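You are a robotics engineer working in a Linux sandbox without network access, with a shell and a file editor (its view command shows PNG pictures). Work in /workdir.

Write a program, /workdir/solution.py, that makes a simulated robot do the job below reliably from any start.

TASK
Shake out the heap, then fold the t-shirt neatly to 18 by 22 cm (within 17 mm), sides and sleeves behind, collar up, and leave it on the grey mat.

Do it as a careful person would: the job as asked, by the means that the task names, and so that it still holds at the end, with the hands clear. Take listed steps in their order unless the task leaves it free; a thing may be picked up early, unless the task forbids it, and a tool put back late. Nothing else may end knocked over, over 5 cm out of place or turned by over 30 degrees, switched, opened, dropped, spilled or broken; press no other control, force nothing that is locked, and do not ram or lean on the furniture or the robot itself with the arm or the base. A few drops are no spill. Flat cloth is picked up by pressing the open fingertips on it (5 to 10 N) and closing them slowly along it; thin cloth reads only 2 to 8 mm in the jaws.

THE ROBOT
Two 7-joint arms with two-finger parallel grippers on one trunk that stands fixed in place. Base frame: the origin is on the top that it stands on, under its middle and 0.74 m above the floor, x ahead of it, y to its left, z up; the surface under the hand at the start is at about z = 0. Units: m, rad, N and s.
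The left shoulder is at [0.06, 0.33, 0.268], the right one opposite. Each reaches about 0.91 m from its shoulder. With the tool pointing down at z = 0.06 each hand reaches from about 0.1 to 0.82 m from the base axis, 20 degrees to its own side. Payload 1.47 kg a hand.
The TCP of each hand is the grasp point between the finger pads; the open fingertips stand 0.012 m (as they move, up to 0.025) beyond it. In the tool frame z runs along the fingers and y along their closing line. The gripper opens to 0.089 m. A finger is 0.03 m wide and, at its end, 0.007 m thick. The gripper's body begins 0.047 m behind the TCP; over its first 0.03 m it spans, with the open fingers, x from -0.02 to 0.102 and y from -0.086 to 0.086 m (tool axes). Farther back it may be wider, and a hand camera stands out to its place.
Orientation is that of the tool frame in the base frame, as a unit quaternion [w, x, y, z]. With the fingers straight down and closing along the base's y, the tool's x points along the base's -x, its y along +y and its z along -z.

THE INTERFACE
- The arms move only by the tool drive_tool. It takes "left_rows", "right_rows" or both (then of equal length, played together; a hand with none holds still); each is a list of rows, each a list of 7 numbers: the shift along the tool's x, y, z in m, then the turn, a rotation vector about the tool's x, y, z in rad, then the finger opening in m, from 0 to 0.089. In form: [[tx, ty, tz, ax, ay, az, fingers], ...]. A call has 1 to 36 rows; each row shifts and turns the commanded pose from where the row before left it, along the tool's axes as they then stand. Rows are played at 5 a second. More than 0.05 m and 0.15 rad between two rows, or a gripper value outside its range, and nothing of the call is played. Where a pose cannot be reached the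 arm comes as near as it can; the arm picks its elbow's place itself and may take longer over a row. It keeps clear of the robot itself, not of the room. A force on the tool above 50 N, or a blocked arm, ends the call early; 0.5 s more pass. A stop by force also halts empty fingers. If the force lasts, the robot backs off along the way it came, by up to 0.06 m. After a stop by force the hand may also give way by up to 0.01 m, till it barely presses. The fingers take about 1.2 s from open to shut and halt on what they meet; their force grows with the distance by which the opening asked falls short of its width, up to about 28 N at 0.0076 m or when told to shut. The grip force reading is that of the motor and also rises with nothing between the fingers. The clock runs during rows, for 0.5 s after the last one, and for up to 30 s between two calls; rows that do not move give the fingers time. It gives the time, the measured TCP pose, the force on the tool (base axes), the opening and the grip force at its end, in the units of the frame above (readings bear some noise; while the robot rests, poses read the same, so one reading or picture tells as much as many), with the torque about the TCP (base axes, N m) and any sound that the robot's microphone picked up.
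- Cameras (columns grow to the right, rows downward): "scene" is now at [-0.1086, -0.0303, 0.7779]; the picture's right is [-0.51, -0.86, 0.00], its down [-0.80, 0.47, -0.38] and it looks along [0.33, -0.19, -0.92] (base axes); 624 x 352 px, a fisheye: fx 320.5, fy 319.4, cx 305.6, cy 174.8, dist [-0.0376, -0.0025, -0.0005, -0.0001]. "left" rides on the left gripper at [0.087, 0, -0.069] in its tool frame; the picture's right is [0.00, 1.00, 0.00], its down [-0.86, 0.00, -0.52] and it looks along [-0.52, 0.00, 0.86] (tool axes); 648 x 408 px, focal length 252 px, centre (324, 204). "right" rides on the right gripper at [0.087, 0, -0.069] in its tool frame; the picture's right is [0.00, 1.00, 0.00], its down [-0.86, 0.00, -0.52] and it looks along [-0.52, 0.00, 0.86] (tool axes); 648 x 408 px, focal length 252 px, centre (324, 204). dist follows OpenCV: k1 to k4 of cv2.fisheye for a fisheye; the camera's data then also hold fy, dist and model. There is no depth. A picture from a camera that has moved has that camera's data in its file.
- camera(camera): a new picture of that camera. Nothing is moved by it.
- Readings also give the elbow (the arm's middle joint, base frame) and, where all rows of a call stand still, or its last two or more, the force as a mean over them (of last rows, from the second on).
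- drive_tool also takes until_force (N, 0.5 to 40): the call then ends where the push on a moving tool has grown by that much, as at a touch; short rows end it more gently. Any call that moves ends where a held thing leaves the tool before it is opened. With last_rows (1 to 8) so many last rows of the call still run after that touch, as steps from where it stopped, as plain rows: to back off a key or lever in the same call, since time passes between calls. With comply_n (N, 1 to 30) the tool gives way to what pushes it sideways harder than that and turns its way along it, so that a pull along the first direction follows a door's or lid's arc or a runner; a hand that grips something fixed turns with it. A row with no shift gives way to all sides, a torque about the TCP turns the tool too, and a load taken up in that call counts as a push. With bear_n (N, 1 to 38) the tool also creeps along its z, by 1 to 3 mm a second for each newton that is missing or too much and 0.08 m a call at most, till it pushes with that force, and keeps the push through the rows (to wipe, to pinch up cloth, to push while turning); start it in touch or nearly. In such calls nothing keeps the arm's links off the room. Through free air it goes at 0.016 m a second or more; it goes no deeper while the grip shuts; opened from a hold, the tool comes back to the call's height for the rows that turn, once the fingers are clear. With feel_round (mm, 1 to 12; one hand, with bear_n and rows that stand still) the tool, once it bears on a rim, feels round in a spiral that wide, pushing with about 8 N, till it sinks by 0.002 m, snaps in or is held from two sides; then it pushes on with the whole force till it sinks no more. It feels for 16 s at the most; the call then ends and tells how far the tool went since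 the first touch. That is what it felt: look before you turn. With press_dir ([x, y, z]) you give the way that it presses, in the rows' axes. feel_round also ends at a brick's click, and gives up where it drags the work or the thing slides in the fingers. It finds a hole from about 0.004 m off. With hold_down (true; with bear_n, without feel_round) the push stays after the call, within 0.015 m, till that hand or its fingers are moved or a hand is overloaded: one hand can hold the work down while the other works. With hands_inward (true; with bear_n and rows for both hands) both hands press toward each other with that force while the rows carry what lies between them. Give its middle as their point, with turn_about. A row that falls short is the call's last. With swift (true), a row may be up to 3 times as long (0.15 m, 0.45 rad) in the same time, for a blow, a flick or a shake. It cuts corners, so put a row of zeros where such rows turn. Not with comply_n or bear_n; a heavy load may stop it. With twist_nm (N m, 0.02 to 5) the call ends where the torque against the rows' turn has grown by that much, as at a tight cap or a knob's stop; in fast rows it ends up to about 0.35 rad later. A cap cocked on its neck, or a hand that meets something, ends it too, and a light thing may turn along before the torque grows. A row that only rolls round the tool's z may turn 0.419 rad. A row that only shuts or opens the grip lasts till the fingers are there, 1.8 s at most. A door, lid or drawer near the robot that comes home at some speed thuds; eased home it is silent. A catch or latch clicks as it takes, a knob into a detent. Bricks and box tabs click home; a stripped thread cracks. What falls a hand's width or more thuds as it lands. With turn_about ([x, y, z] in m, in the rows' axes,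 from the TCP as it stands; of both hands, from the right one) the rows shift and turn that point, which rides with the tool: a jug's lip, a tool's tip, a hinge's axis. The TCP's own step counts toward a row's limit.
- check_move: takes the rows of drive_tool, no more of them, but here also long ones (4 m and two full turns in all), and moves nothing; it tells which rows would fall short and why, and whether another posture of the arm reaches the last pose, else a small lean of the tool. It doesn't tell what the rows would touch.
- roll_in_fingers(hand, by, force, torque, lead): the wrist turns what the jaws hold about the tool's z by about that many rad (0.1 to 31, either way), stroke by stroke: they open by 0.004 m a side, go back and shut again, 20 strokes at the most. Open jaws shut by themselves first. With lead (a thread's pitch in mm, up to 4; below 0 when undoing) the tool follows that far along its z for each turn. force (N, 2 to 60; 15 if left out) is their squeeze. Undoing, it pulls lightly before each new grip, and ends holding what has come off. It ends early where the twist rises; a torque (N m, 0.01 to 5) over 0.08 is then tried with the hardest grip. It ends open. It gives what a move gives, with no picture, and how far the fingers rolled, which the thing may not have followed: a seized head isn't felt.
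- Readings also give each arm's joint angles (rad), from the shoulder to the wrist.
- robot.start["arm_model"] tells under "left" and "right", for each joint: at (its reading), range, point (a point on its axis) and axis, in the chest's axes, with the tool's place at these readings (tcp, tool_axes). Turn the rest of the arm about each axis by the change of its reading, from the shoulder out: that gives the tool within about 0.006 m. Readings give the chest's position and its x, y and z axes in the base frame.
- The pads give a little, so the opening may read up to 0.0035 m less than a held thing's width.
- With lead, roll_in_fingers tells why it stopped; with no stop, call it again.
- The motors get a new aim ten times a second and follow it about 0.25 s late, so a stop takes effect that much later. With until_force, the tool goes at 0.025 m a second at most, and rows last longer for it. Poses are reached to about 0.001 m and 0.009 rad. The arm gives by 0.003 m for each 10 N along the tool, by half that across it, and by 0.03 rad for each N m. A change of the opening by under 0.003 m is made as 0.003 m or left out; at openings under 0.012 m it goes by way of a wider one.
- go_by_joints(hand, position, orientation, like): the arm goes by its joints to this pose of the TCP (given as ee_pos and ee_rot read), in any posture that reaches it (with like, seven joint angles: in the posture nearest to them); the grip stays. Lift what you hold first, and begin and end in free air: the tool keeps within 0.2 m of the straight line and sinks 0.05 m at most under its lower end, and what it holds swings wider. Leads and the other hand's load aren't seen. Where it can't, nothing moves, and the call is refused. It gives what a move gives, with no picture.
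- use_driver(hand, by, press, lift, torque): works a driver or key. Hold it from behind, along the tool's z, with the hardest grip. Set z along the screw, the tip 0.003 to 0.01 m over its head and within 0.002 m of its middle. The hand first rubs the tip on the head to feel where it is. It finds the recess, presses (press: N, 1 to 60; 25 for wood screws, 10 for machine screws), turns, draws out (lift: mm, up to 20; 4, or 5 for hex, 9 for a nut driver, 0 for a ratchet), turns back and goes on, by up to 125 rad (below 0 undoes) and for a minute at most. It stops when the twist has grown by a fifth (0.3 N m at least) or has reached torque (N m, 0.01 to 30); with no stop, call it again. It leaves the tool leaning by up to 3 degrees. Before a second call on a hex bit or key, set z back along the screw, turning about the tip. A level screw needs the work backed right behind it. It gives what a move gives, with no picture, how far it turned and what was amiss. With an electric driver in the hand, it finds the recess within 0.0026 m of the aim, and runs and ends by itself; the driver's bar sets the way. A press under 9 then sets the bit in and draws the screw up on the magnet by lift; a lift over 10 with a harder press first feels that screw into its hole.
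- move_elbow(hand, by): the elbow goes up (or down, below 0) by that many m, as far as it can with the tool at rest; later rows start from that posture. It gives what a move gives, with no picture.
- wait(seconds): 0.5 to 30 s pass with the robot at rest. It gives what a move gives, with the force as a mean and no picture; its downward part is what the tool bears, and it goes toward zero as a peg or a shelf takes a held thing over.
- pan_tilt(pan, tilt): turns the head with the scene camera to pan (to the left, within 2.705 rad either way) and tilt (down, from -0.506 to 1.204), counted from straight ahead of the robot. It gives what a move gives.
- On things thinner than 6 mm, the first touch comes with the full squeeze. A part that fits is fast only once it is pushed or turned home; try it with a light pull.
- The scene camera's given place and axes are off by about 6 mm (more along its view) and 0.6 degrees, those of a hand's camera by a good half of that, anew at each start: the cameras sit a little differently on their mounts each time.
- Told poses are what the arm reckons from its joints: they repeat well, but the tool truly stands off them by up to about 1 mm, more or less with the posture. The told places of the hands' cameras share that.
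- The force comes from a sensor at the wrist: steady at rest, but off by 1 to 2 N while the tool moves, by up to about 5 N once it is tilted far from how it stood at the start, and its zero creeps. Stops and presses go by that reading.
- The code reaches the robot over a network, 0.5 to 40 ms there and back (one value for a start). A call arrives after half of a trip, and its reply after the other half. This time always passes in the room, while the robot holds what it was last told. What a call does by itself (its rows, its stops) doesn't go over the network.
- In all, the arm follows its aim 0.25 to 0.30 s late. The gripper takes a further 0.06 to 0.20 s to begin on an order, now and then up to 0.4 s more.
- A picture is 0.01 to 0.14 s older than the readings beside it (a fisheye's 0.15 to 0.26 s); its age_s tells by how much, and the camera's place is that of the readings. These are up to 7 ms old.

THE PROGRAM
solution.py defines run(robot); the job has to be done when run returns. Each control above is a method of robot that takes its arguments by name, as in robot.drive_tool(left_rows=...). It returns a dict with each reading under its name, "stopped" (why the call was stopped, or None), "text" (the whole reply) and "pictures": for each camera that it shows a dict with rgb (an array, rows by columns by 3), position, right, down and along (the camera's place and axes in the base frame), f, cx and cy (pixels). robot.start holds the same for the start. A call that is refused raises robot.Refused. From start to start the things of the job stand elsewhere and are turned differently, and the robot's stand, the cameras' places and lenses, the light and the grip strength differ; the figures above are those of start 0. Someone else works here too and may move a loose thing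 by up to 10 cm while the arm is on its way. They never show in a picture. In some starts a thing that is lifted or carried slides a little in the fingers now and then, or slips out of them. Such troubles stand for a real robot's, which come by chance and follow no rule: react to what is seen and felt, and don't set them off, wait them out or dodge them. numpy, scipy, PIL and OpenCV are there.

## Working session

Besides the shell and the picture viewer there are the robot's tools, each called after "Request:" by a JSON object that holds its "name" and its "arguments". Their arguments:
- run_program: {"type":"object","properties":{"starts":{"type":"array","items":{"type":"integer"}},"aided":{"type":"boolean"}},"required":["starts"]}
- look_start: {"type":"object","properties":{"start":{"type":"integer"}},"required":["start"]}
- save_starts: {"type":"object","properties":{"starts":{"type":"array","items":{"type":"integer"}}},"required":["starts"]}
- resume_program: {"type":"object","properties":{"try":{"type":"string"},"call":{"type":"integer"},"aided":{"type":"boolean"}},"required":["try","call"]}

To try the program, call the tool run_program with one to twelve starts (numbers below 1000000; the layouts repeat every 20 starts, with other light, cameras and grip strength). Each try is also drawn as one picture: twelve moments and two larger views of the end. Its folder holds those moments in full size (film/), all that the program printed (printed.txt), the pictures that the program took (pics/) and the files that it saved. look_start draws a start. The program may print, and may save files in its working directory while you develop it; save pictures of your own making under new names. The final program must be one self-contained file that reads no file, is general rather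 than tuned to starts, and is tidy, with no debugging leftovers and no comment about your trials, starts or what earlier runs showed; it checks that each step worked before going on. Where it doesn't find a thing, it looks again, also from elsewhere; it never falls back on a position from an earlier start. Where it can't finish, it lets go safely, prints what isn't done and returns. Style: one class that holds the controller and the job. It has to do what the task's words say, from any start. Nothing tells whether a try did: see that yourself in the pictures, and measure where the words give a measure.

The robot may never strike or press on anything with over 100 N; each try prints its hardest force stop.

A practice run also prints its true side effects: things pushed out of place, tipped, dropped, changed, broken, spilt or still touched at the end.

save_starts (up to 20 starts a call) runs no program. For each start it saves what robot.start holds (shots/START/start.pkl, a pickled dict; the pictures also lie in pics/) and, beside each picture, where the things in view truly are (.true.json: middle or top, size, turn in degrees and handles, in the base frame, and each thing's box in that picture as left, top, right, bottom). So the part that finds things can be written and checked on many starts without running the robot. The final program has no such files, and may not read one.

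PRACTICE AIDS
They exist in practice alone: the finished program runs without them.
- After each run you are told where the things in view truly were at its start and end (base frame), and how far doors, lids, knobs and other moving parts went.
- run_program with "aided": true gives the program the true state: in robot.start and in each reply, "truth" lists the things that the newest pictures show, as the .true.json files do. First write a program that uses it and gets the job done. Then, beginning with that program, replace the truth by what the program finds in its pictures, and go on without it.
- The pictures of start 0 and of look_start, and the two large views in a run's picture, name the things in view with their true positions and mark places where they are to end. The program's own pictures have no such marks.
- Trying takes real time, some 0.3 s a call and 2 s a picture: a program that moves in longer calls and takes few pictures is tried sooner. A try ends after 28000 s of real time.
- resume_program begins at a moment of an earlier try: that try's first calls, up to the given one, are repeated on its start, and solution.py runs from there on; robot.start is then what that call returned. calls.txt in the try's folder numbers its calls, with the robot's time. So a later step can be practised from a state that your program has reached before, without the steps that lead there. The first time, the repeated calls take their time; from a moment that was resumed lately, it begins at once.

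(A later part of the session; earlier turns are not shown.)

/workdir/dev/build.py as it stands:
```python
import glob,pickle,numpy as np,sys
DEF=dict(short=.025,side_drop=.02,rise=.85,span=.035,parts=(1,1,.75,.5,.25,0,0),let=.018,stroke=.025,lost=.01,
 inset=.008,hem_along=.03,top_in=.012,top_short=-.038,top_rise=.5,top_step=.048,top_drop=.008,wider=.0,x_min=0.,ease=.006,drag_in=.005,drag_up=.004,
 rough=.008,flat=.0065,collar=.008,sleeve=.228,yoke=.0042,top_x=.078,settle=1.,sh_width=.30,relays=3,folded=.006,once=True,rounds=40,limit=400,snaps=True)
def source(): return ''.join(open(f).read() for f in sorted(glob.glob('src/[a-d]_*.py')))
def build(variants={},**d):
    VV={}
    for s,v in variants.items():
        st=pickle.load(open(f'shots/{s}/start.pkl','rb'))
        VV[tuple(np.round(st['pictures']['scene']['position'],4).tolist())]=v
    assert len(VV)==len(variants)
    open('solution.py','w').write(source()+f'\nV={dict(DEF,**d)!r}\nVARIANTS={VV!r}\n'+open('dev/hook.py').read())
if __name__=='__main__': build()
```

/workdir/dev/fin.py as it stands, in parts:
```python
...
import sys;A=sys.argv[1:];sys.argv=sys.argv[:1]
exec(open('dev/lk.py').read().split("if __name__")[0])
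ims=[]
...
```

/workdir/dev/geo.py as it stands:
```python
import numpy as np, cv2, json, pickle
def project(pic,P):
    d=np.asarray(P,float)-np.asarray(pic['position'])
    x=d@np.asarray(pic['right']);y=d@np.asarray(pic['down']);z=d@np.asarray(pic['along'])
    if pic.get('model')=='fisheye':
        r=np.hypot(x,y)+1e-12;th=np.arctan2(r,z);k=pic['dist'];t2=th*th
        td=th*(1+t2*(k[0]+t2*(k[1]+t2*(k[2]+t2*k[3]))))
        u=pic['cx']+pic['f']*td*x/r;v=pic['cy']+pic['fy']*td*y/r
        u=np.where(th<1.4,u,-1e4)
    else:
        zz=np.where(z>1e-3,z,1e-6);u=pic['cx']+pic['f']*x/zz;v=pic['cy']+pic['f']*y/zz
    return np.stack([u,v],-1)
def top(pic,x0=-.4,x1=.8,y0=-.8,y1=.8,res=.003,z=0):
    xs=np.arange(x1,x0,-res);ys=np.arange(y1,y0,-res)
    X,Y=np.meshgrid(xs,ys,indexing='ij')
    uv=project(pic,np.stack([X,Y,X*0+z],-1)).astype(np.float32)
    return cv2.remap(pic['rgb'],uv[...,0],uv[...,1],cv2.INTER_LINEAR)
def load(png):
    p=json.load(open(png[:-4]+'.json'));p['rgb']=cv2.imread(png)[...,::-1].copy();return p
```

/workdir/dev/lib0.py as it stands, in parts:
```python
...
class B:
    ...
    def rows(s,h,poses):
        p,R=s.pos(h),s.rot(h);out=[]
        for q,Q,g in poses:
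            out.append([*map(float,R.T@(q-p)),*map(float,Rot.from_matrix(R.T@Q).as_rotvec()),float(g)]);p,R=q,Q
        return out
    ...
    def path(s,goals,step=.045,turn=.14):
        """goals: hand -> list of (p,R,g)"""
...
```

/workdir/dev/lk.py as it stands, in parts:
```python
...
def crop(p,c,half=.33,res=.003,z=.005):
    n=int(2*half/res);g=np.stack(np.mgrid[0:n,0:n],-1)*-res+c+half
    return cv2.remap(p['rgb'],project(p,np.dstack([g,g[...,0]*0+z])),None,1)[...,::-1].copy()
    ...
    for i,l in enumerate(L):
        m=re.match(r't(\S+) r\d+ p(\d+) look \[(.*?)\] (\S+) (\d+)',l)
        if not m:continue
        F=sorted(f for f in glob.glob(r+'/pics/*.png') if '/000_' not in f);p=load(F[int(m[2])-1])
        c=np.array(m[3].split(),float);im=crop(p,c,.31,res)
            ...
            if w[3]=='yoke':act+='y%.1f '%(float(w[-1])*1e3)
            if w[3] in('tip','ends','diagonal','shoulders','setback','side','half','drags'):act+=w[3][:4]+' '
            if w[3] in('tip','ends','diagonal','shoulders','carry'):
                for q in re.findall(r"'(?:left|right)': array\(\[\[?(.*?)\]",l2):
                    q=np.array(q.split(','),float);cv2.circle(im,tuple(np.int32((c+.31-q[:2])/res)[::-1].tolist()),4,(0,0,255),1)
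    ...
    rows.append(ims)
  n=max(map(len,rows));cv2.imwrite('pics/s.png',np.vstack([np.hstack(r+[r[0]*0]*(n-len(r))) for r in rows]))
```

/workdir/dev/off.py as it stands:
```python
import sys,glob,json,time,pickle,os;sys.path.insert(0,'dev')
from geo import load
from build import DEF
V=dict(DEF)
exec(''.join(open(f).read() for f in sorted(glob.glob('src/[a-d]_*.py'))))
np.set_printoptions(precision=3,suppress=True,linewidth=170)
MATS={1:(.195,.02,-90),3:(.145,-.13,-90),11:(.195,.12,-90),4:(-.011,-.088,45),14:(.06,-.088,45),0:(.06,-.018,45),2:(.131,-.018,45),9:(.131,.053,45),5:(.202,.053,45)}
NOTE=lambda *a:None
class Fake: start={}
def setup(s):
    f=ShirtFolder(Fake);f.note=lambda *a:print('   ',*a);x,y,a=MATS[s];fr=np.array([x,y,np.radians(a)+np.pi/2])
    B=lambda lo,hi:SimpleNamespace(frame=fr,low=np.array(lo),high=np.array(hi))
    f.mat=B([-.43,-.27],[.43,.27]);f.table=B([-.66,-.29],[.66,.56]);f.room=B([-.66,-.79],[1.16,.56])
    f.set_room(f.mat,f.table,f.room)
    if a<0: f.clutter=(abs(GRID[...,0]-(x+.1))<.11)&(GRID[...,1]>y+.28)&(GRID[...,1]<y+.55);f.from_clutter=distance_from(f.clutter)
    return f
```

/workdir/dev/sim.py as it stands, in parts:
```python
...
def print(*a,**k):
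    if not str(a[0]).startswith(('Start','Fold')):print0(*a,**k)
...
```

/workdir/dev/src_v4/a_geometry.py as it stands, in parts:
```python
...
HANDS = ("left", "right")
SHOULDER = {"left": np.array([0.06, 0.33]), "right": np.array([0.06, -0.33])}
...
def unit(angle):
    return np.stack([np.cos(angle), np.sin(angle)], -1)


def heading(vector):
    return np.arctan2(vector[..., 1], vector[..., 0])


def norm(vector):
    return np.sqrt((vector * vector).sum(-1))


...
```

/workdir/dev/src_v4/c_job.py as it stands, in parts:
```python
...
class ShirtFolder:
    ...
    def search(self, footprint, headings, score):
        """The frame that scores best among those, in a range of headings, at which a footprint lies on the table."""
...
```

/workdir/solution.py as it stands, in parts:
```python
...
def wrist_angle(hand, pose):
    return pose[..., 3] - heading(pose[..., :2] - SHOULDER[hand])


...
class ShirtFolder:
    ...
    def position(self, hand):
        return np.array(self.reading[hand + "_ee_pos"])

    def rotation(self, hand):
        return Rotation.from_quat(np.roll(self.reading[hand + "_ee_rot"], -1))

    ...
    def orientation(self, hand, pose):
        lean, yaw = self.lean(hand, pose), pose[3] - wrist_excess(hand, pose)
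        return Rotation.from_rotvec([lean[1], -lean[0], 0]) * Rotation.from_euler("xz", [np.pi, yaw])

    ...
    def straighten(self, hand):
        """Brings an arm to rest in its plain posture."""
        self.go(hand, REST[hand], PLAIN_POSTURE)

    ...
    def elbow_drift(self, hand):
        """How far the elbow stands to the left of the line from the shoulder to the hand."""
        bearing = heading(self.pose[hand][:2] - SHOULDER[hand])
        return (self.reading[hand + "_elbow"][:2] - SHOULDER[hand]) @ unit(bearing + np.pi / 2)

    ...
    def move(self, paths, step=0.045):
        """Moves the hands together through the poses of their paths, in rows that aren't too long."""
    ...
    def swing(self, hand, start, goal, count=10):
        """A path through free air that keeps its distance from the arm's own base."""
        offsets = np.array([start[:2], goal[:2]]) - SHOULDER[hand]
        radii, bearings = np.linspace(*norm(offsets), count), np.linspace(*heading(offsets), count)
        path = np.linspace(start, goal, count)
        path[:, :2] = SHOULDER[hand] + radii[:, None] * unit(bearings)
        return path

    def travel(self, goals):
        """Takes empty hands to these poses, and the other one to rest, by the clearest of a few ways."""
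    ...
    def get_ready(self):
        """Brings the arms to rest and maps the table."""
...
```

```bash
cd /workdir && cat > dev/dr.py <<'E'
import sys;B=sys.argv[1:];exec(open('dev/off.py').read());import re
R=[];G=[]
for f in sum([sorted(glob.glob(f'runs/{b}_*/trace.txt')) for b in B],[]):
    last={}
    for l in open(f):
        for k in re.finditer(r'\b([lr]) \[([^\]]*)\] el \[([^\]]*)\] q \[([^\]]*)\] f \[([^\]]*)\]',l):
            h={'l':'left','r':'right'}[k[1]];p,e,q,F=(np.array(k[i].split(),float) for i in(2,3,4,5));b=heading(p[:2]-SHOULDER[h])
            d=(e[:2]-SHOULDER[h])@unit(b+np.pi/2);t=float(l.split()[0][1:]);o=(e[:2]-SHOULDER[h])@unit(b)
            if h in last:
                p0,b0,d0,t0,q0=last[h]
                if l.split()[1]=='drive_tool':R.append((abs(d)-max(abs(d0),abs(d0+.17*(b-b0))),f[5:-10],t,h[0],l.split()[2],d0,d,b0,b,norm(p0[:2]-SHOULDER[h]),p0[2],norm(p[:2]-SHOULDER[h]),p[2],o,q))
                elif abs(d)>.03:G.append((f[5:-10],t,h[0],d0,d,b,norm(p[:2]-SHOULDER[h]),p[2],o,q))
            last[h]=p,b,d,t,q
R.sort(key=lambda r:-r[0]);print(len(R))
for r in R[:int(os.environ.get('N',30))]:print('x %.3f %s t%.1f %s %s drift %.3f>%.3f bear %.2f>%.2f r,z %.2f,%.2f>%.2f,%.2f out %.3f %s'%r)
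print(len(G))
for r in G[:int(os.environ.get('N',30))]:print('go %s t%.1f %s drift %.3f>%.3f bear %.2f r,z %.2f,%.2f out %.3f %s'%r)
E
N=45 python3 dev/dr.py 029 028
```

```text
4691
x 0.153 029_start105 t245.3 l n9 drift 0.002>0.180 bear 0.05>0.20 r,z 0.41,0.30>0.33,0.22 out -0.056 [ 0.86 -0.79 -0.87  2.47 -0.6   1.3   0.65]
x 0.137 029_start105 t232.7 l n9 drift -0.000>0.162 bear 0.05>0.20 r,z 0.41,0.30>0.33,0.22 out -0.062 [ 0.79 -0.74 -0.82  2.48 -0.55  1.26  0.58]
x 0.116 029_start104 t146.5 l n21 drift 0.017>-0.137 bear -0.37>-0.59 r,z 0.46,0.03>0.16,0.51 out -0.099 [-0.26 -0.77  0.31  1.73  0.17  2.26 -0.62]
x 0.112 029_start100 t162.7 l n20 drift 0.009>-0.188 bear -0.12>-0.62 r,z 0.37,0.03>0.14,0.51 out -0.051 [-0.59 -0.88  0.38  1.72  0.19  2.35 -0.89]
x 0.063 029_start103 t385.6 r n2 drift 0.008>0.071 bear -0.05>-0.08 r,z 0.38,0.06>0.41,0.03 out 0.107 [ 0.82  0.31 -0.86  2.44  0.47  0.54 -1.62]
x 0.063 029_start109 t379.0 l n21 drift -0.023>0.103 bear -1.31>-0.94 r,z 0.30,0.12>0.30,0.47 out -0.120 [ 1.55 -0.73 -0.29  1.97 -0.29  1.66  0.74]
x 0.061 029_start104 t365.3 l n20 drift -0.019>0.097 bear -1.31>-0.98 r,z 0.30,0.12>0.30,0.45 out -0.123 [ 1.56 -0.72 -0.29  2.01 -0.27  1.64  0.87]
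x 0.060 029_start105 t210.5 l n9 drift 0.012>0.118 bear 0.05>0.31 r,z 0.41,0.30>0.28,0.17 out -0.120 [ 0.29 -0.74 -0.59  2.76 -0.43  1.07  0.56]
x 0.055 029_start111 t279.5 r n12 drift 0.008>-0.064 bear 1.07>1.00 r,z 0.27,0.12>0.32,0.36 out -0.134 [ 1.36 -0.69 -0.24  2.28 -0.19  1.4   1.01]
x 0.055 029_start103 t192.1 r n18 drift -0.007>-0.062 bear -0.06>-0.05 r,z 0.42,0.12>0.41,0.30 out -0.010 [ 0.78 -0.31 -0.72  2.06 -0.21  1.32  0.13]
x 0.054 029_start101 t611.9 r n15 drift -0.027>-0.081 bear -0.05>0.06 r,z 0.41,0.30>0.25,0.12 out -0.132 [ 0.46 -0.7  -0.46  2.92 -0.37  0.9  -0.73]
x 0.050 029_start106 t117.6 r n3 drift -0.030>-0.082 bear 1.30>1.29 r,z 0.44,0.12>0.44,0.03 out 0.124 [ 0.44  0.38  0.82  2.34 -0.51  0.59 -0.47]
x 0.049 029_start103 t392.7 r n18 drift -0.014>-0.063 bear -0.08>-0.05 r,z 0.41,0.12>0.41,0.30 out -0.011 [ 0.77 -0.31 -0.72  2.07 -0.21  1.32  0.14]
x 0.048 029_start103 t294.5 l n3 drift 0.001>-0.049 bear -1.16>-1.17 r,z 0.34,0.03>0.34,0.12 out -0.027 [ 0.61 -0.31  0.57  2.66  0.24  0.77 -0.49]
x 0.048 029_start101 t97.9 l n13 drift 0.034>0.127 bear -0.80>-0.54 r,z 0.46,0.48>0.26,0.12 out -0.121 [ 1.16 -0.76 -0.68  2.89 -0.56  0.96 -0.57]
x 0.048 029_start108 t310.6 r n14 drift 0.012>-0.060 bear 1.06>1.00 r,z 0.29,0.12>0.34,0.41 out -0.123 [ 1.36 -0.65 -0.23  2.14 -0.18  1.38  0.85]
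x 0.045 029_start101 t472.6 l n15 drift 0.014>0.106 bear -0.79>-0.51 r,z 0.46,0.52>0.23,0.12 out -0.136 [ 1.02 -0.76 -0.56  2.92 -0.44  1.01 -0.63]
x 0.045 029_start106 t135.9 r n3 drift 0.084>0.129 bear 1.09>1.08 r,z 0.25,0.03>0.25,0.12 out -0.126 [ 0.47 -0.78  0.67  2.91  0.57  0.97 -0.45]
x 0.044 029_start106 t224.6 l n25 drift -0.012>-0.056 bear -0.60>-0.52 r,z 0.47,0.51>0.63,0.03 out 0.243 [ 0.83  0.83 -0.42  1.47  0.39  0.93 -1.58]
x 0.044 029_start106 t133.8 r n27 drift -0.001>0.086 bear 0.84>1.09 r,z 0.44,0.57>0.25,0.03 out -0.035 [ 0.37 -0.39  0.92  2.98  0.68  0.5  -0.45]
x 0.043 029_start101 t539.9 r n3 drift 0.059>0.102 bear 1.18>1.17 r,z 0.25,0.03>0.25,0.12 out -0.128 [ 0.67 -0.72  0.56  2.91  0.46  0.92 -0.35]
x 0.042 029_start100 t89.8 l n3 drift 0.042>0.084 bear 1.21>1.21 r,z 0.27,0.03>0.27,0.12 out -0.106 [-0.74 -0.62 -0.52  2.87 -0.39  0.87  0.56]
x 0.042 029_start104 t252.0 r n2 drift -0.006>-0.048 bear 0.87>0.88 r,z 0.43,0.48>0.36,0.46 out -0.036 [ 1.44 -0.35 -0.41  1.68 -0.14  1.78  1.78]
x 0.040 029_start101 t49.4 r n3 drift 0.051>0.091 bear 1.11>1.11 r,z 0.25,0.03>0.25,0.12 out -0.131 [ 0.66 -0.72  0.5   2.92  0.41  0.91 -0.31]
x 0.038 029_start109 t479.9 l n3 drift 0.049>0.087 bear 0.57>0.56 r,z 0.24,0.03>0.24,0.12 out -0.138 [-0.14 -0.73 -0.47  2.93 -0.38  0.95  1.16]
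x 0.038 029_start102 t383.3 l n3 drift 0.046>0.084 bear 0.34>0.34 r,z 0.24,0.03>0.25,0.12 out -0.136 [ 0.07 -0.72 -0.46  2.93 -0.38  0.92  1.28]
x 0.038 029_start102 t524.0 l n3 drift 0.036>0.074 bear 0.37>0.37 r,z 0.26,0.03>0.26,0.12 out -0.118 [ 0.03 -0.64 -0.44  2.89 -0.35  0.87  1.21]
x 0.037 029_start102 t682.0 r n3 drift -0.007>-0.045 bear 0.97>0.99 r,z 0.43,0.12>0.43,0.04 out 0.120 [ 0.42  0.29  0.56  2.37 -0.29  0.54  0.92]
x 0.036 029_start102 t274.3 r n7 drift -0.031>-0.068 bear 0.94>0.96 r,z 0.33,0.34>0.34,0.48 out -0.133 [ 1.36 -0.7  -0.21  2.02 -0.22  1.42  0.19]
x 0.036 029_start109 t438.7 r n3 drift 0.040>0.076 bear 1.19>1.19 r,z 0.26,0.03>0.25,0.12 out -0.131 [ 0.81 -0.69  0.43  2.92  0.35  0.88 -0.27]
x 0.035 029_start104 t225.2 r n18 drift 0.005>0.046 bear 1.04>0.94 r,z 0.54,0.52>0.68,0.12 out 0.254 [ 1.22  0.89 -0.48  1.11  0.4   1.22  1.76]
x 0.035 029_start103 t499.3 r n3 drift 0.072>0.122 bear 1.19>1.28 r,z 0.25,0.04>0.24,0.12 out -0.133 [ 0.72 -0.79  0.63  2.92  0.52  1.    2.34]
x 0.035 029_start114 t465.6 r n2 drift -0.041>-0.075 bear 0.81>0.81 r,z 0.37,0.47>0.30,0.45 out -0.083 [ 1.38 -0.55 -0.35  1.86 -0.18  1.79  1.85]
x 0.034 029_start108 t115.6 l n3 drift 0.033>0.069 bear -0.55>-0.54 r,z 0.26,0.03>0.25,0.12 out -0.129 [ 0.89 -0.67 -0.4   2.92 -0.31  0.88 -0.73]
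x 0.034 029_start114 t579.5 l n3 drift -0.014>-0.060 bear -1.21>-1.28 r,z 0.32,0.04>0.32,0.12 out -0.042 [ 0.72 -0.38  0.58  2.71  0.29  0.78  2.53]
x 0.034 029_start107 t326.4 l n3 drift -0.034>-0.081 bear -1.08>-1.15 r,z 0.29,0.04>0.28,0.12 out -0.089 [ 0.64 -0.56  0.55  2.82  0.38  0.85  2.46]
x 0.034 029_start104 t580.3 l n3 drift 0.047>0.081 bear 0.51>0.51 r,z 0.24,0.03>0.24,0.12 out -0.138 [-0.12 -0.72 -0.44  2.93 -0.36  0.93 -1.98]
x 0.034 029_start103 t138.6 l n3 drift 0.002>-0.036 bear -1.17>-1.17 r,z 0.34,0.03>0.34,0.12 out -0.023 [ 0.73 -0.28  0.45  2.65  0.18  0.76 -0.44]
x 0.033 029_start108 t459.7 r n3 drift 0.041>0.074 bear 1.12>1.12 r,z 0.25,0.03>0.25,0.12 out -0.134 [ 0.76 -0.7   0.41  2.93  0.34  0.89 -0.26]
x 0.033 029_start111 t275.4 r n3 drift 0.028>0.073 bear 1.00>1.06 r,z 0.29,0.04>0.27,0.12 out -0.108 [ 0.65 -0.61  0.46  2.87  0.35  0.85  2.21]
x 0.033 029_start104 t181.6 l n14 drift -0.013>-0.060 bear 0.05>0.29 r,z 0.41,0.30>0.22,0.12 out -0.139 [-0.58 -0.7   0.33  2.92  0.23  1.03  1.13]
x 0.033 029_start104 t261.3 r n3 drift 0.022>0.055 bear 0.86>0.84 r,z 0.51,0.22>0.59,0.13 out 0.188 [ 1.26  0.56 -0.51  1.63  0.3   1.03  1.4 ]
x 0.033 029_start105 t55.0 r n12 drift 0.022>0.055 bear 0.82>0.78 r,z 0.46,0.52>0.27,0.12 out -0.108 [ 0.46 -0.58  0.35  2.88  0.26  0.83 -0.18]
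x 0.032 029_start104 t437.8 l n14 drift -0.045>0.077 bear -0.33>0.20 r,z 0.49,0.03>0.35,0.43 out -0.050 [ 0.52 -0.46 -0.5   1.83 -0.22  1.72  1.43]
x 0.032 029_start106 t101.0 r n3 drift -0.022>-0.055 bear -0.22>-0.22 r,z 0.28,0.03>0.28,0.12 out -0.099 [ 0.12 -0.55 -0.37  2.85 -0.26  0.82 -1.86]
3
go 029_start105 t210.5 l drift 0.118>0.118 bear 0.31 r,z 0.28,0.17 out -0.120 [ 0.29 -0.74 -0.59  2.76 -0.43  1.07  0.56]
go 029_start105 t213.0 l drift 0.108>0.108 bear 0.33 r,z 0.27,0.16 out -0.120 [ 0.24 -0.72 -0.55  2.76 -0.4   1.06  0.53]
go 029_start105 t214.0 l drift 0.112>0.112 bear 0.33 r,z 0.28,0.19 out -0.131 [ 0.23 -0.77 -0.5   2.71 -0.38  1.15  0.53]
```

```bash
cd /workdir && cat > dev/dr2.py <<'E'
import sys;B=sys.argv[1:];exec(open('dev/off.py').read());import re
R=[]
def seg(p,a,b):
    t=np.clip((p-a)@(b-a)/((b-a)@(b-a)),0,1);return norm(p-a-t*(b-a))
for f in sum([sorted(glob.glob(f'runs/{b}_*/trace.txt')) for b in B],[]):
    S={}
    for l in open(f):
        for k in re.finditer(r'\b([lr]) \[([^\]]*)\] el \[([^\]]*)\] q \[([^\]]*)\] f \[([^\]]*)\]',l):
            h={'l':'left','r':'right'}[k[1]];S[h]=[np.array(k[i].split(),float) for i in(2,3,4)]
        if len(S)<2:continue
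        for h,o in (HANDS,HANDS[::-1]):
            p,e,q=S[o];b=heading(p[:2]-SHOULDER[o]);d=(e[:2]-SHOULDER[o])@unit(b+np.pi/2);out=(e[:2]-SHOULDER[o])@unit(b)
            R.append((seg(S[h][0][:2],SHOULDER[o]+min(out,0)*unit(b),SHOULDER[o]+.1*unit(b)),f[5:-10],l.split()[0],l.split()[1][:2],h[0],S[h][0],p,d,out))
R.sort(key=lambda r:r[0])
for r in R[:int(os.environ.get('N',30))]:print('%.3f %s %s %s %s %s other %s drift %.3f out %.3f'%r)
E
N=50 python3 dev/dr2.py 029 027 026; cat dev/fe2.py; grep -h "t14[0-9]\|t13[0-9]" runs/029_start104/trace.txt | cut -c1-230
```

```text
0.120 029_start106 t355.6 dr l [ 0.188 -0.218  0.027] other [ 0.457 -0.349  0.027] drift 0.008 out 0.101
0.121 027_start0 t402.4 dr r [0.142 0.215 0.027] other [0.406 0.358 0.027] drift -0.004 out 0.065
0.122 029_start106 t351.2 dr l [ 0.186 -0.216  0.034] other [ 0.455 -0.349  0.034] drift 0.008 out 0.094
0.122 027_start0 t386.9 dr r [0.141 0.214 0.044] other [0.405 0.358 0.035] drift -0.002 out 0.056
0.126 029_start106 t349.1 dr l [ 0.195 -0.212  0.12 ] other [ 0.458 -0.343  0.121] drift -0.003 out 0.031
0.130 027_start0 t385.7 dr r [0.146 0.21  0.132] other [0.397 0.372 0.12 ] drift 0.023 out -0.027
0.150 029_start103 t453.9 dr l [ 0.17  -0.168  0.119] other [ 0.44  -0.282  0.12 ] drift -0.002 out 0.017
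0.150 029_start103 t463.4 dr l [ 0.163 -0.168  0.027] other [ 0.436 -0.285  0.027] drift 0.002 out 0.088
0.151 029_start103 t455.4 dr l [ 0.163 -0.167  0.035] other [ 0.434 -0.285  0.034] drift 0.001 out 0.081
0.152 029_start106 t696.3 dr l [ 0.187 -0.189  0.027] other [ 0.429 -0.362  0.027] drift 0.006 out 0.082
0.153 029_start106 t691.5 dr l [ 0.187 -0.188  0.034] other [ 0.428 -0.362  0.034] drift 0.005 out 0.075
0.154 029_start106 t690.2 dr l [ 0.188 -0.187  0.12 ] other [ 0.434 -0.36   0.121] drift -0.008 out 0.010
0.162 027_start1 t152.7 dr l [ 0.169 -0.111  0.029] other [0.588 0.057 0.028] drift -0.005 out 0.257
0.163 029_start100 t95.6 dr r [0.223 0.185 0.48 ] other [0.469 0.351 0.3  ] drift -0.037 out -0.015
0.163 029_start108 t264.3 dr r [0.203 0.152 0.12 ] other [0.447 0.246 0.12 ] drift 0.009 out 0.031
0.164 027_start1 t143.8 dr l [ 0.169 -0.109  0.034] other [0.587 0.056 0.034] drift -0.006 out 0.255
0.165 027_start0 t407.1 dr r [0.168 0.12  0.048] other [0.473 0.114 0.048] drift 0.003 out 0.134
0.165 027_start12 t384.0 dr l [ 0.204 -0.16   0.034] other [ 0.476 -0.284  0.034] drift 0.026 out 0.111
0.165 027_start12 t388.2 dr l [ 0.204 -0.16   0.027] other [ 0.478 -0.284  0.027] drift 0.028 out 0.116
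0.167 029_start100 t91.2 go r [0.108 0.086 0.12 ] other [0.155 0.583 0.12 ] drift -0.005 out -0.108
0.167 027_start0 t406.2 dr r [0.168 0.118 0.045] other [0.472 0.116 0.045] drift 0.004 out 0.133
0.168 029_start108 t265.6 dr r [0.198 0.145 0.034] other [0.442 0.242 0.033] drift -0.017 out 0.093
0.168 029_start108 t273.9 dr r [0.199 0.145 0.027] other [0.444 0.241 0.028] drift -0.018 out 0.096
0.168 027_start12 t382.6 dr l [ 0.211 -0.159  0.12 ] other [ 0.484 -0.281  0.12 ] drift 0.002 out 0.058
0.168 027_start1 t141.7 dr l [ 0.167 -0.105  0.12 ] other [0.597 0.066 0.12 ] drift -0.005 out 0.247
0.168 029_start100 t89.8 dr r [0.108 0.086 0.12 ] other [0.155 0.582 0.12 ] drift 0.084 out -0.106
0.169 029_start107 t288.2 dr r [0.196 0.152 0.027] other [0.468 0.278 0.027] drift 0.000 out 0.111
0.170 029_start107 t284.0 dr r [0.196 0.151 0.035] other [0.468 0.278 0.035] drift 0.000 out 0.104
0.172 029_start105 t248.7 go r [0.196 0.166 0.32 ] other [0.47  0.349 0.3  ] drift 0.002 out -0.016
0.173 027_start19 t70.8 dr l [ 0.172 -0.105  0.027] other [0.623 0.033 0.026] drift -0.006 out 0.266
0.173 029_start105 t235.8 go r [0.198 0.166 0.321] other [0.47 0.35 0.3 ] drift 0.002 out -0.015
0.174 029_start107 t282.7 dr r [0.205 0.151 0.12 ] other [0.47  0.283 0.119] drift 0.000 out 0.046
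0.174 027_start19 t61.2 dr l [ 0.172 -0.104  0.034] other [0.621 0.033 0.035] drift -0.006 out 0.265
0.177 029_start105 t214.0 dr r [0.15  0.174 0.249] other [0.321 0.418 0.193] drift 0.112 out -0.131
0.177 029_start105 t214.0 go r [0.15  0.174 0.249] other [0.321 0.418 0.193] drift 0.112 out -0.131
0.177 029_start105 t210.5 dr r [0.149 0.173 0.22 ] other [0.322 0.415 0.165] drift 0.118 out -0.120
0.177 029_start105 t210.5 go r [0.149 0.173 0.22 ] other [0.322 0.415 0.165] drift 0.118 out -0.120
0.177 029_start105 t212.1 dr r [0.149 0.173 0.22 ] other [0.32  0.418 0.164] drift 0.108 out -0.120
0.177 029_start105 t213.0 dr r [0.149 0.173 0.22 ] other [0.32  0.418 0.164] drift 0.108 out -0.120
0.177 029_start105 t213.0 go r [0.149 0.173 0.22 ] other [0.32  0.418 0.164] drift 0.108 out -0.120
0.183 027_start19 t59.2 dr l [ 0.174 -0.095  0.12 ] other [0.63  0.043 0.121] drift -0.008 out 0.257
0.185 027_start9 t261.0 dr r [0.164 0.134 0.032] other [0.439 0.288 0.032] drift -0.009 out 0.086
0.185 029_start111 t230.3 dr r [0.202 0.136 0.12 ] other [0.48  0.272 0.121] drift -0.001 out 0.055
0.187 027_start0 t408.2 dr r [0.174 0.096 0.12 ] other [0.481 0.092 0.12 ] drift 0.004 out 0.106
0.187 027_start9 t262.1 dr r [0.164 0.132 0.12 ] other [0.438 0.287 0.121] drift 0.009 out 0.013
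0.187 027_start9 t259.5 dr r [0.164 0.132 0.029] other [0.438 0.289 0.029] drift -0.009 out 0.088
0.188 029_start105 t245.3 dr r [0.196 0.166 0.32 ] other [0.384 0.395 0.221] drift 0.180 out -0.056
0.188 029_start105 t232.7 dr r [0.198 0.166 0.321] other [0.385 0.395 0.223] drift 0.162 out -0.062
0.191 029_start111 t243.7 dr r [0.196 0.127 0.027] other [0.474 0.266 0.027] drift -0.028 out 0.116
0.193 027_start11 t299.8 dr l [ 0.208 -0.135  0.034] other [ 0.474 -0.294  0.034] drift 0.022 out 0.108
exec(open('dev/off.py').read());import re
def real(run):
    f=ShirtFolder(Fake);f.note=lambda *a:print('   ',*a)
    m=[l for l in open(f'runs/{run}/log.txt') if ' map ' in l][0]
    v=[np.array(x.split(','),float) for x in re.findall(r'array\(\[(.*?)\]',m)]
    f.set_room(*[SimpleNamespace(frame=v[i],low=v[i+1],high=v[i+2]) for i in(0,3,6)]);return f
def parts(f,hand,pose):
    self=f
    offset, lean, yaw = pose[..., :2] - SHOULDER[hand], self.lean(hand, pose), pose[..., 3] - wrist_excess(hand, pose)
    radius, out = norm(offset), unit(heading(offset));discs,m=f.arm(hand,pose)
    stretch, elbow = arm_shape(radius, pose[..., 2], (lean * out).sum(-1));elbow = SHOULDER[hand] + elbow[..., None] * out
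    posts = norm(discs[..., :4, None, :] - POSTS[:, :2]) - DISC_RADII[:4, None] - POSTS[:, 2]
    posts[..., 2:] += 0.2 * np.maximum(pose[..., 2] - 0.05, 0)[..., None, None]
    return dict(far=2*(.64-stretch),near=stretch-.135,posts=posts.min((-1,-2)),trunk=norm(elbow-[-.07,0])-.14,x=pose[...,0]-.05,fore=norm(discs[..., 4:, :]).min(-1) - 0.09,wall=(inside(self.room, discs) - DISC_RADII).min(-1) - 0.01,elbow=elbow_margin(self.room,elbow,out),twist=COMFORT-.06*abs(wrist_excess(hand,pose)))
def why(f,plan):
    o=['all %.3f'%f.clearance(plan).min()]
    for h,p in plan.items():
        o+=['%s.%s[%d] %.3f'%(h[0],k,v.argmin(),v.min()) for k,v in parts(f,h,p).items() if v.min()<.02]
    return ' '.join(o)
def report(f,fr):
    print('frame',fr,'collar',place(fr,[[0,.38]])[0],'ground %.3f'%f.ground(place(fr,outline())).min())
    for k in FOLDS:
        plan,m=f.best_grip([place_poses(fr,p) for p in usual_paths(k)]);print('  fold',k,'%.3f'%m,why(f,plan))
if __name__=='__main__':
  for run in sys.argv[1:]:
    f=real(run)
    for H in((-1.6,-.4),(-.4,.5),(.5,1.6)):
        fr,w=f.search(outline()[[1,2,4,6,-6,-4,-2,-1]],H,lambda F:f.prospect(F,[]));print(run,w);report(f,fr)
        lay=framed(fr,(0,.38),np.pi);hold=SimpleNamespace(depth=.38,side=RIGHT)
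        for t in(0,np.pi):
            P=place_poses(fr,[[*p,TOUCH,t,0,0] for p in SHOULDERS]);start={h:unwound(h,p[None],0)[0] for h,p in zip(HANDS,P)}
            print('  lay',why(f,f.carrying(hold,lay,.288,start)))
t134.9 drive_tool n21 l [0.49  0.163 0.119] el [0.145 0.305 0.552] q [ 0.17  0.13  0.2   2.23 -0.03  0.79 -2.05] f [0.  0.4 0.3] | r [ 0.28  -0.022  0.119] el [ 0.069 -0.322  0.565] q [ 1.01 -0.14 -0.06  2.54 -0.01  0.74  0.26] f 
t136.2 drive_tool n3 l [0.488 0.166 0.034] el [0.194 0.296 0.532] q [ 0.18  0.31  0.18  2.29 -0.11  0.56 -2.  ] f [-0.1  0.2  0.3] | r [ 0.282 -0.026  0.035] el [ 0.106 -0.264  0.555] q [ 1.    0.1  -0.06  2.59  0.02  0.47  0.23] 
t141.8 drive_tool n7 l [0.489 0.166 0.026] el [0.199 0.295 0.529] q [ 0.19  0.33  0.18  2.29 -0.12  0.53 -1.98] f [-1.1  1.1  5.9] | r [ 0.282 -0.025  0.027] el [ 0.11  -0.258  0.552] q [ 1.    0.12 -0.05  2.59  0.02  0.43  0.22] 
t146.5 drive_tool n21 l [0.192 0.242 0.508] el [-0.098  0.271  0.513] q [-0.26 -0.77  0.31  1.73  0.17  2.26 -0.62] f [-0.4 -0.2 -0.2] | r [0.415 0.073 0.507] el [ 0.123 -0.249  0.547] q [ 1.01  0.18 -0.2   1.08  0.04  1.64 -1.64]
t148.2 go_by_joints n0 l [0.192 0.243 0.51 ] el [-0.061  0.406  0.529] q [ 0.56 -0.68  0.01  1.74  0.    2.22 -0.1 ] f [-0.3 -0.4 -0.2] :: 
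```

```bash
cd /workdir && cat > dev/e10.py <<'E'
import sys;sys.path.insert(0,'dev')
from build import build
build({},limit=9999)
open('solution.py','a').write('''
def _exp(self):
    self.get_ready()
    real=ShirtFolder.align_elbow
    ShirtFolder.align_elbow=lambda s,h:None
    L=np.array([.27,.423,.12,.684,0,0]);R=np.array([.097,.178,.12,.684,0,0]);K=np.array([.276,.144,.479,1.14,0.02,.05])
    def reset(k):
        ShirtFolder.rows_before_pause=lambda s,h,p:36
        self.travel({})
        for h in HANDS:self.straighten(h)
        if k:self.move({'right':self.swing('right',self.pose['right'],K)[1:]});real(self,'right')
        self.opening={h:.035 for h in HANDS}
    def show(n):print(n,*['%s %s drift %.3f'%(h[0],self.position(h),self.elbow_drift(h)) for h in HANDS],'t%.1f'%self.reading['time'],flush=True)
    def go(g,rows=36,name=''):
        ShirtFolder.rows_before_pause=lambda s,h,p:rows
        ShirtFolder.align_elbow=lambda s,h:(show('   ') if rows<36 and h==list(g)[-1] else None)
        t=self.reading['time']
        try:self.move({h:self.swing(h,self.pose[h],p)[1:][2::3] for h,p in g.items()})
        except Setback as e:print(e)
        show(name+' dt %.1f'%(self.reading['time']-t));ShirtFolder.align_elbow=lambda s,h:None
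    reset(1);go({'left':L,'right':R},name='a both')
    reset(0);go({'left':L},name='b left');go({'right':R},name='b then right')
    reset(1);go({'right':R},name='c right');go({'left':L},name='c then left')
    reset(1);go({'left':L,'right':R},2,name='d short')
    reset(0);go({'left':L,'right':R},name='e from rest')
    for dx,dy in((.04,0),(.08,0),(0,-.04),(0,-.08),(.04,-.04)):
        reset(1);go({'left':L,'right':R+[dx,dy,0,0,0,0]},name='f %s %s'%(dx,dy))
    reset(1);go({'left':L+[.06,0,0,0,0,0],'right':R},name='g left farther')
ShirtFolder.run=_exp
''')
E
python3 dev/e10.py
```

```text
(no output)
```

Request:
{"name": "run_program", "arguments": {"starts": [1], "aided": true}}

```text
start 1: the program ran to its end; ended at 185 s after 69 calls; force stops 0; side effects: none; picture: runs/030_start1/film.png
truly, at the start (base frame, m): grey mat top [0.195, 0.02, 0.0], turned -90.0 degrees; yellow t-shirt middle [0.336, -0.485, 0.032], its own corners (two of the hem, then the upper outer ends) [[0.345, -0.406, 0.001], [0.339, -0.479, 0.001], [0.228, -0.513, 0.001], [0.421, -0.446, 0.001]], the middle of its top edge [0.295, -0.563, 0.005], 20% lying open
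truly, at the end (base frame, m): grey mat top [0.195, 0.02, 0.0], turned -90.0 degrees; yellow t-shirt middle [0.336, -0.485, 0.032], its own corners (two of the hem, then the upper outer ends) [[0.345, -0.406, 0.001], [0.339, -0.479, 0.001], [0.228, -0.513, 0.001], [0.421, -0.446, 0.001]], the middle of its top edge [0.295, -0.563, 0.005], 20% lying open; tea towel middle [0.296, 0.433, 0.017], its own corners [[0.334, 0.561, 0.001], [0.306, 0.468, 0.001], [0.186, 0.341, 0.001], [0.399, 0.377, 0.001]], 30% lying open
a both dt 5.5 l [0.269 0.421 0.12 ] drift 0.201 r [0.098 0.177 0.119] drift -0.232 t33.2
b left dt 2.3 l [0.269 0.422 0.12 ] drift 0.020 r [ 0.47 -0.35  0.3 ] drift -0.002 t47.7
an arm fell short of its aim
b then right dt 4.8 l [0.27  0.422 0.121] drift 0.020 r [0.139 0.157 0.131] drift -0.042 t52.5
an arm fell short of its aim
c right dt 1.9 l [0.47 0.35 0.3 ] drift 0.002 r [0.157 0.175 0.239] drift -0.023 t65.6
c then left dt 2.4 l [0.269 0.423 0.12 ] drift 0.075 r [0.157 0.175 0.24 ] drift -0.023 t68.0
    l [0.437 0.37  0.269] drift 0.004 r [0.247 0.154 0.42 ] drift -0.022 t79.0
    l [0.405 0.39  0.24 ] drift 0.008 r [0.218 0.163 0.359] drift -0.018 t80.0
    l [0.36  0.405 0.2  ] drift 0.013 r [0.178 0.17  0.28 ] drift -0.018 t81.7
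    l [0.315 0.417 0.159] drift 0.114 r [0.137 0.175 0.2  ] drift -0.029 t83.3
    l [0.27  0.423 0.12 ] drift 0.208 r [0.097 0.178 0.119] drift -0.047 t84.9
d short dt 7.0 l [0.27  0.423 0.12 ] drift 0.208 r [0.097 0.178 0.119] drift -0.047 t84.9
e from rest dt 6.3 l [0.27  0.422 0.12 ] drift 0.207 r [0.098 0.177 0.117] drift -0.056 t99.3
f 0.04 0 dt 3.1 l [0.269 0.422 0.121] drift 0.095 r [0.136 0.177 0.12 ] drift -0.046 t115.4
f 0.08 0 dt 2.3 l [0.27  0.423 0.12 ] drift 0.021 r [0.177 0.178 0.12 ] drift -0.047 t129.6
f 0 -0.04 dt 2.4 l [0.269 0.423 0.12 ] drift 0.022 r [0.096 0.136 0.121] drift -0.029 t141.7
f 0 -0.08 dt 2.5 l [0.271 0.422 0.118] drift 0.023 r [0.095 0.096 0.121] drift -0.004 t156.3
f 0.04 -0.04 dt 2.4 l [0.271 0.423 0.12 ] drift 0.022 r [0.137 0.139 0.12 ] drift -0.031 t169.6
g left farther dt 3.2 l [0.33  0.422 0.12 ] drift 0.131 r [0.097 0.177 0.119] drift -0.048 t184.9
t169.6 r246 p4 travel 0.0725 0.0180 t184.9 r266 p4 end
```

```bash
cd /workdir && cat > dev/e11.py <<'E'
import sys;sys.path.insert(0,'dev')
from build import build
build({},limit=9999)
open('solution.py','a').write('''
import re
def _exp(self):
    self.get_ready()
    out=open('probe.txt','w')
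    self.opening={h:.035 for h in HANDS}
    for r,b,z in((.23,.42,.12),(.34,.12,.12),(.28,.4,.12),(.28,0,.12),(.23,0,.12),(.28,.8,.12),(.36,.6,.12),(.41,.05,.3)):
        self.travel({'left':np.r_[SHOULDER['left']+r*unit(b),z,.7,0,0],'right':np.array([.25,0.02,.2,.7,0,0])})
        for h in HANDS:
            pose=self.pose[h];bearing=heading(pose[:2]-SHOULDER[h]);p=np.multiply(self.reading[h+'_joint angles'],[0,1,0,1,0,1,0]);p[[0,6]]=np.multiply([-bearing,wrist_angle(h,pose)],1 if h=='left' else -1);self.go(h,pose,p)
        print('LEFT',r,b,z,self.elbow_drift('left'),self.reading['left_joint angles'],file=out)
        for zz in(.028,.12,.24):
          for a in(-1.5,-1.25,-1.0,-.75):
            ds=np.arange(.27,.11,-.01)
            path=[np.r_[SHOULDER['left']+d*unit(a),zz,.7,0,0] for d in ds]
            pos,rot=self.position('right'),self.rotation('right');rows=[]
            for pose in path:
                goal=self.orientation('right',pose);rows.append([*map(float,[*rot.inv().apply(pose[:3]-pos),*(rot.inv()*goal).as_rotvec()]),.035]);pos,rot=pose[:3],goal
            try:t=self.robot.check_move(right_rows=rows)['text']
            except Exception as e:t='EXC '+str(e)
            print(zz,a,t.replace('\\n',' / ')[:500],file=out,flush=True)
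ShirtFolder.run=_exp
''')
E
python3 dev/e11.py
```

```text
(no output)
```

Request:
{"name": "run_program", "arguments": {"starts": [1], "aided": true}}

```text
start 1: the program ran to its end; ended at 48 s after 131 calls; force stops 0; side effects: none; picture: runs/031_start1/film.png
truly, at the start (base frame, m): grey mat top [0.195, 0.02, 0.0], turned -90.0 degrees; yellow t-shirt middle [0.336, -0.485, 0.032], its own corners (two of the hem, then the upper outer ends) [[0.345, -0.406, 0.001], [0.339, -0.479, 0.001], [0.228, -0.513, 0.001], [0.421, -0.446, 0.001]], the middle of its top edge [0.295, -0.563, 0.005], 20% lying open
truly, at the end (base frame, m): grey mat top [0.195, 0.02, 0.0], turned -90.0 degrees; yellow t-shirt middle [0.336, -0.485, 0.032], its own corners (two of the hem, then the upper outer ends) [[0.345, -0.406, 0.001], [0.339, -0.479, 0.001], [0.228, -0.513, 0.001], [0.421, -0.446, 0.001]], the middle of its top edge [0.295, -0.563, 0.005], 20% lying open; tea towel middle [0.296, 0.433, 0.017], its own corners [[0.334, 0.561, 0.001], [0.306, 0.468, 0.001], [0.186, 0.341, 0.001], [0.399, 0.377, 0.001]], 30% lying open
t43.1 r159 p4 travel 0.0832 0.0180 t47.6 r179 p4 end
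```

```bash
cd /workdir && head -14 runs/031_start1/probe.txt | cut -c1-520
```

```text
LEFT 0.23 0.42 0.12 0.008169932788247878 [-0.377, -0.67, -0.049, 2.932, -0.033, 0.955, 0.309]
0.028 -1.5 right hand would fall short: row 10, 11, 12, 13, 14, 15, 16, 17 (row 10: the arm would meet the other arm; short by 0.004 m and 0.0 rad; no clear posture reaches the last pose from here; it does with the tool turned by [0.401, 0.332, 0.0] rad about the base axes)
0.028 -1.25 right hand would fall short: row 11, 12, 13, 14, 15, 16, 17 (row 11: the arm would meet the other arm; short by 0.008 m and 0.0 rad; no clear posture reaches the last pose from here; it does with the tool turned by [0.401, 0.332, 0.0] rad about the base axes)
0.028 -1.0 right hand would fall short: row 11, 12, 13, 14, 15, 16, 17 (row 11: the arm would meet the other arm; short by 0.004 m and 0.0 rad; no clear posture reaches the last pose from here; it does with the tool turned by [0.401, 0.332, 0.0] rad about the base axes)
0.028 -0.75 right hand would fall short: row 13, 14, 15, 16, 17 (row 13: the arm would meet the other arm; short by 0.01 m and 0.0 rad; no clear posture reaches the last pose from here)
0.12 -1.5 right hand would fall short: row 10, 11, 12, 13, 14, 15, 16, 17 (row 10: the arm would meet the other arm; short by 0.005 m and 0.0 rad; no clear posture reaches the last pose from here)
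0.12 -1.25 right hand would fall short: row 9, 10, 11, 12, 13, 14, 15, 16, 17 (row 9: the arm would meet the other arm; short by 0.004 m and 0.0 rad; no clear posture reaches the last pose from here)
0.12 -1.0 right hand would fall short: row 10, 11, 12, 13, 14, 15, 16, 17 (row 10: the arm would meet the other arm; short by 0.007 m and 0.0 rad; no clear posture reaches the last pose from here; it does with the tool turned by [0.052, 0.524, 0.0] rad about the base axes)
0.12 -0.75 right hand would fall short: row 12, 13, 14, 15, 16, 17 (row 12: the arm would meet the other arm; short by 0.009 m and 0.0 rad; no clear posture reaches the last pose from here; it does with the tool turned by [0.401, 0.332, 0.0] rad about the base axes)
0.24 -1.5 right hand would fall short: row 9, 10, 11, 12, 13, 14, 15, 16, 17 (row 9: the arm would meet the other arm; short by 0.011 m and 0.0 rad; no clear posture reaches the last pose from here)
0.24 -1.25 right hand would fall short: row 8, 9, 10, 11, 12, 13, 14, 15, 16, 17 (row 8: the arm would meet the other arm; short by 0.008 m and 0.0 rad; no clear posture reaches the last pose from here)
0.24 -1.0 right hand would fall short: row 9, 10, 11, 12, 13, 14, 15, 16, 17 (row 9: the arm would meet the other arm; short by 0.012 m and 0.0 rad; no clear posture reaches the last pose from here)
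0.24 -0.75 right hand would fall short: row 11, 12, 13, 14, 15, 16, 17 (row 11: the arm would meet the other arm; short by 0.005 m and 0.0 rad; no clear posture reaches the last pose from here)
LEFT 0.34 0.12 0.12 -0.002070518860631727 [-0.138, -0.264, 0.019, 2.655, 0.009, 0.754, 0.569]
```

```bash
cd /workdir && python3 - <<'E'
import re
cur=[]
for l in open('runs/031_start1/probe.txt'):
    if l.startswith('LEFT'):
        print('\n',l.split()[1:4],end=' ');continue
    m=re.search(r'\(row (\d+): ([^;]*); short by ([\d.]+)',l)
    z,a=l.split()[:2]
    if a=='-1.5':print('| z'+z,end=' ')
    print('%.0f%s'%(270-10*(int(m[1])-1)+1000*float(m[3]),'' if 'other arm' in m[2] else '*') if m else '---',end=' ')
E
```

```text
 ['0.23', '0.42', '0.12'] | z0.028 184 178 174 160 | z0.12 185 194 187 169 | z0.24 201 208 202 175 
 ['0.34', '0.12', '0.12'] | z0.028 179 172 159 147* | z0.12 184 189 174 144 | z0.24 198 204 189 155 
 ['0.28', '0.4', '0.12'] | z0.028 180 179 174 161 | z0.12 184 194 189 170 | z0.24 196 206 204 176 
 ['0.28', '0', '0.12'] | z0.028 176 168 150 147* | z0.12 188 184 164 140 | z0.24 196 198 175 175 
 ['0.23', '0', '0.12'] | z0.028 178 168 151 147* | z0.12 188 184 165 140 | z0.24 198 196 176 189 
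 ['0.28', '0.8', '0.12'] | z0.028 161 176 180 177 | z0.12 190 181 195 192 | z0.24 204 196 210 207 
 ['0.36', '0.6', '0.12'] | z0.028 160 175 177 171 | z0.12 174 181 194 185 | z0.24 191 195 210 199 
 ['0.41', '0.05', '0.3'] | z0.028 179 169 154 147* | z0.12 186 186 167 141 | z0.24 198 201 182 152 
```

```bash
cd /workdir && cat > dev/lk2.py <<'E'
# lk2.py cols res run:tmin-tmax ...  every look, wrapped
import sys;B=sys.argv[1:];sys.argv=sys.argv[:1]
exec(open('dev/lk.py').read().split("if __name__")[0])
cols,res=int(B[0]),float(B[1]);ims=[]
for a in B[2:]:
    a=a.split(':');r='runs/'+a[0].replace('_','_start');lo,hi=map(float,a[1].split('-')) if len(a)>1 else (0,1e9)
    L=open(r+'/log.txt').read().split('\n');F=sorted(f for f in glob.glob(r+'/pics/*.png') if '/000_' not in f)
    for i,l in enumerate(L):
        m=re.match(r't(\S+) r\d+ p(\d+) look \[(.*?)\] (\S+) (\d+)',l)
        if not m or not lo<=float(m[1])<=hi:continue
        p=load(F[int(m[2])-1]);c=np.array(m[3].split(),float);im=crop(p,c,.3,res);act=''
        for l2 in L[i+1:]:
            w=l2.split()
            if len(w)<4:continue
            if w[3]=='look':break
            if w[3]=='yoke':act+='y%.1f '%(float(w[-1])*1e3)
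            if w[3] in('tip','ends','diagonal','shoulders','setback','side','half','drags'):act+=w[3][:4]+' '
            if w[3] in('tip','ends','diagonal','shoulders','carry'):
                for q in re.findall(r"'(?:left|right)': array\(\[\[?(.*?)\]",l2):
                    q=np.array(q.split(','),float);cv2.circle(im,tuple(np.int32((c+.3-q[:2])/res)[::-1].tolist()),4,(0,0,255),1)
        cv2.putText(im,'%s t%d'%(r.split('start')[1],float(m[1])),(3,14),0,.5,(0,255,0),1);cv2.putText(im,act,(3,im.shape[0]-5),0,.45,(255,255,255),1);ims.append(im)
while len(ims)%cols:ims.append(ims[0]*0)
cv2.imwrite('pics/s.png',np.vstack([np.hstack(ims[j:j+cols]) for j in range(0,len(ims),cols)]))
E
python3 dev/lk2.py 8 .0026 029_101 029_105:250-700
```

```text
(no output)
```

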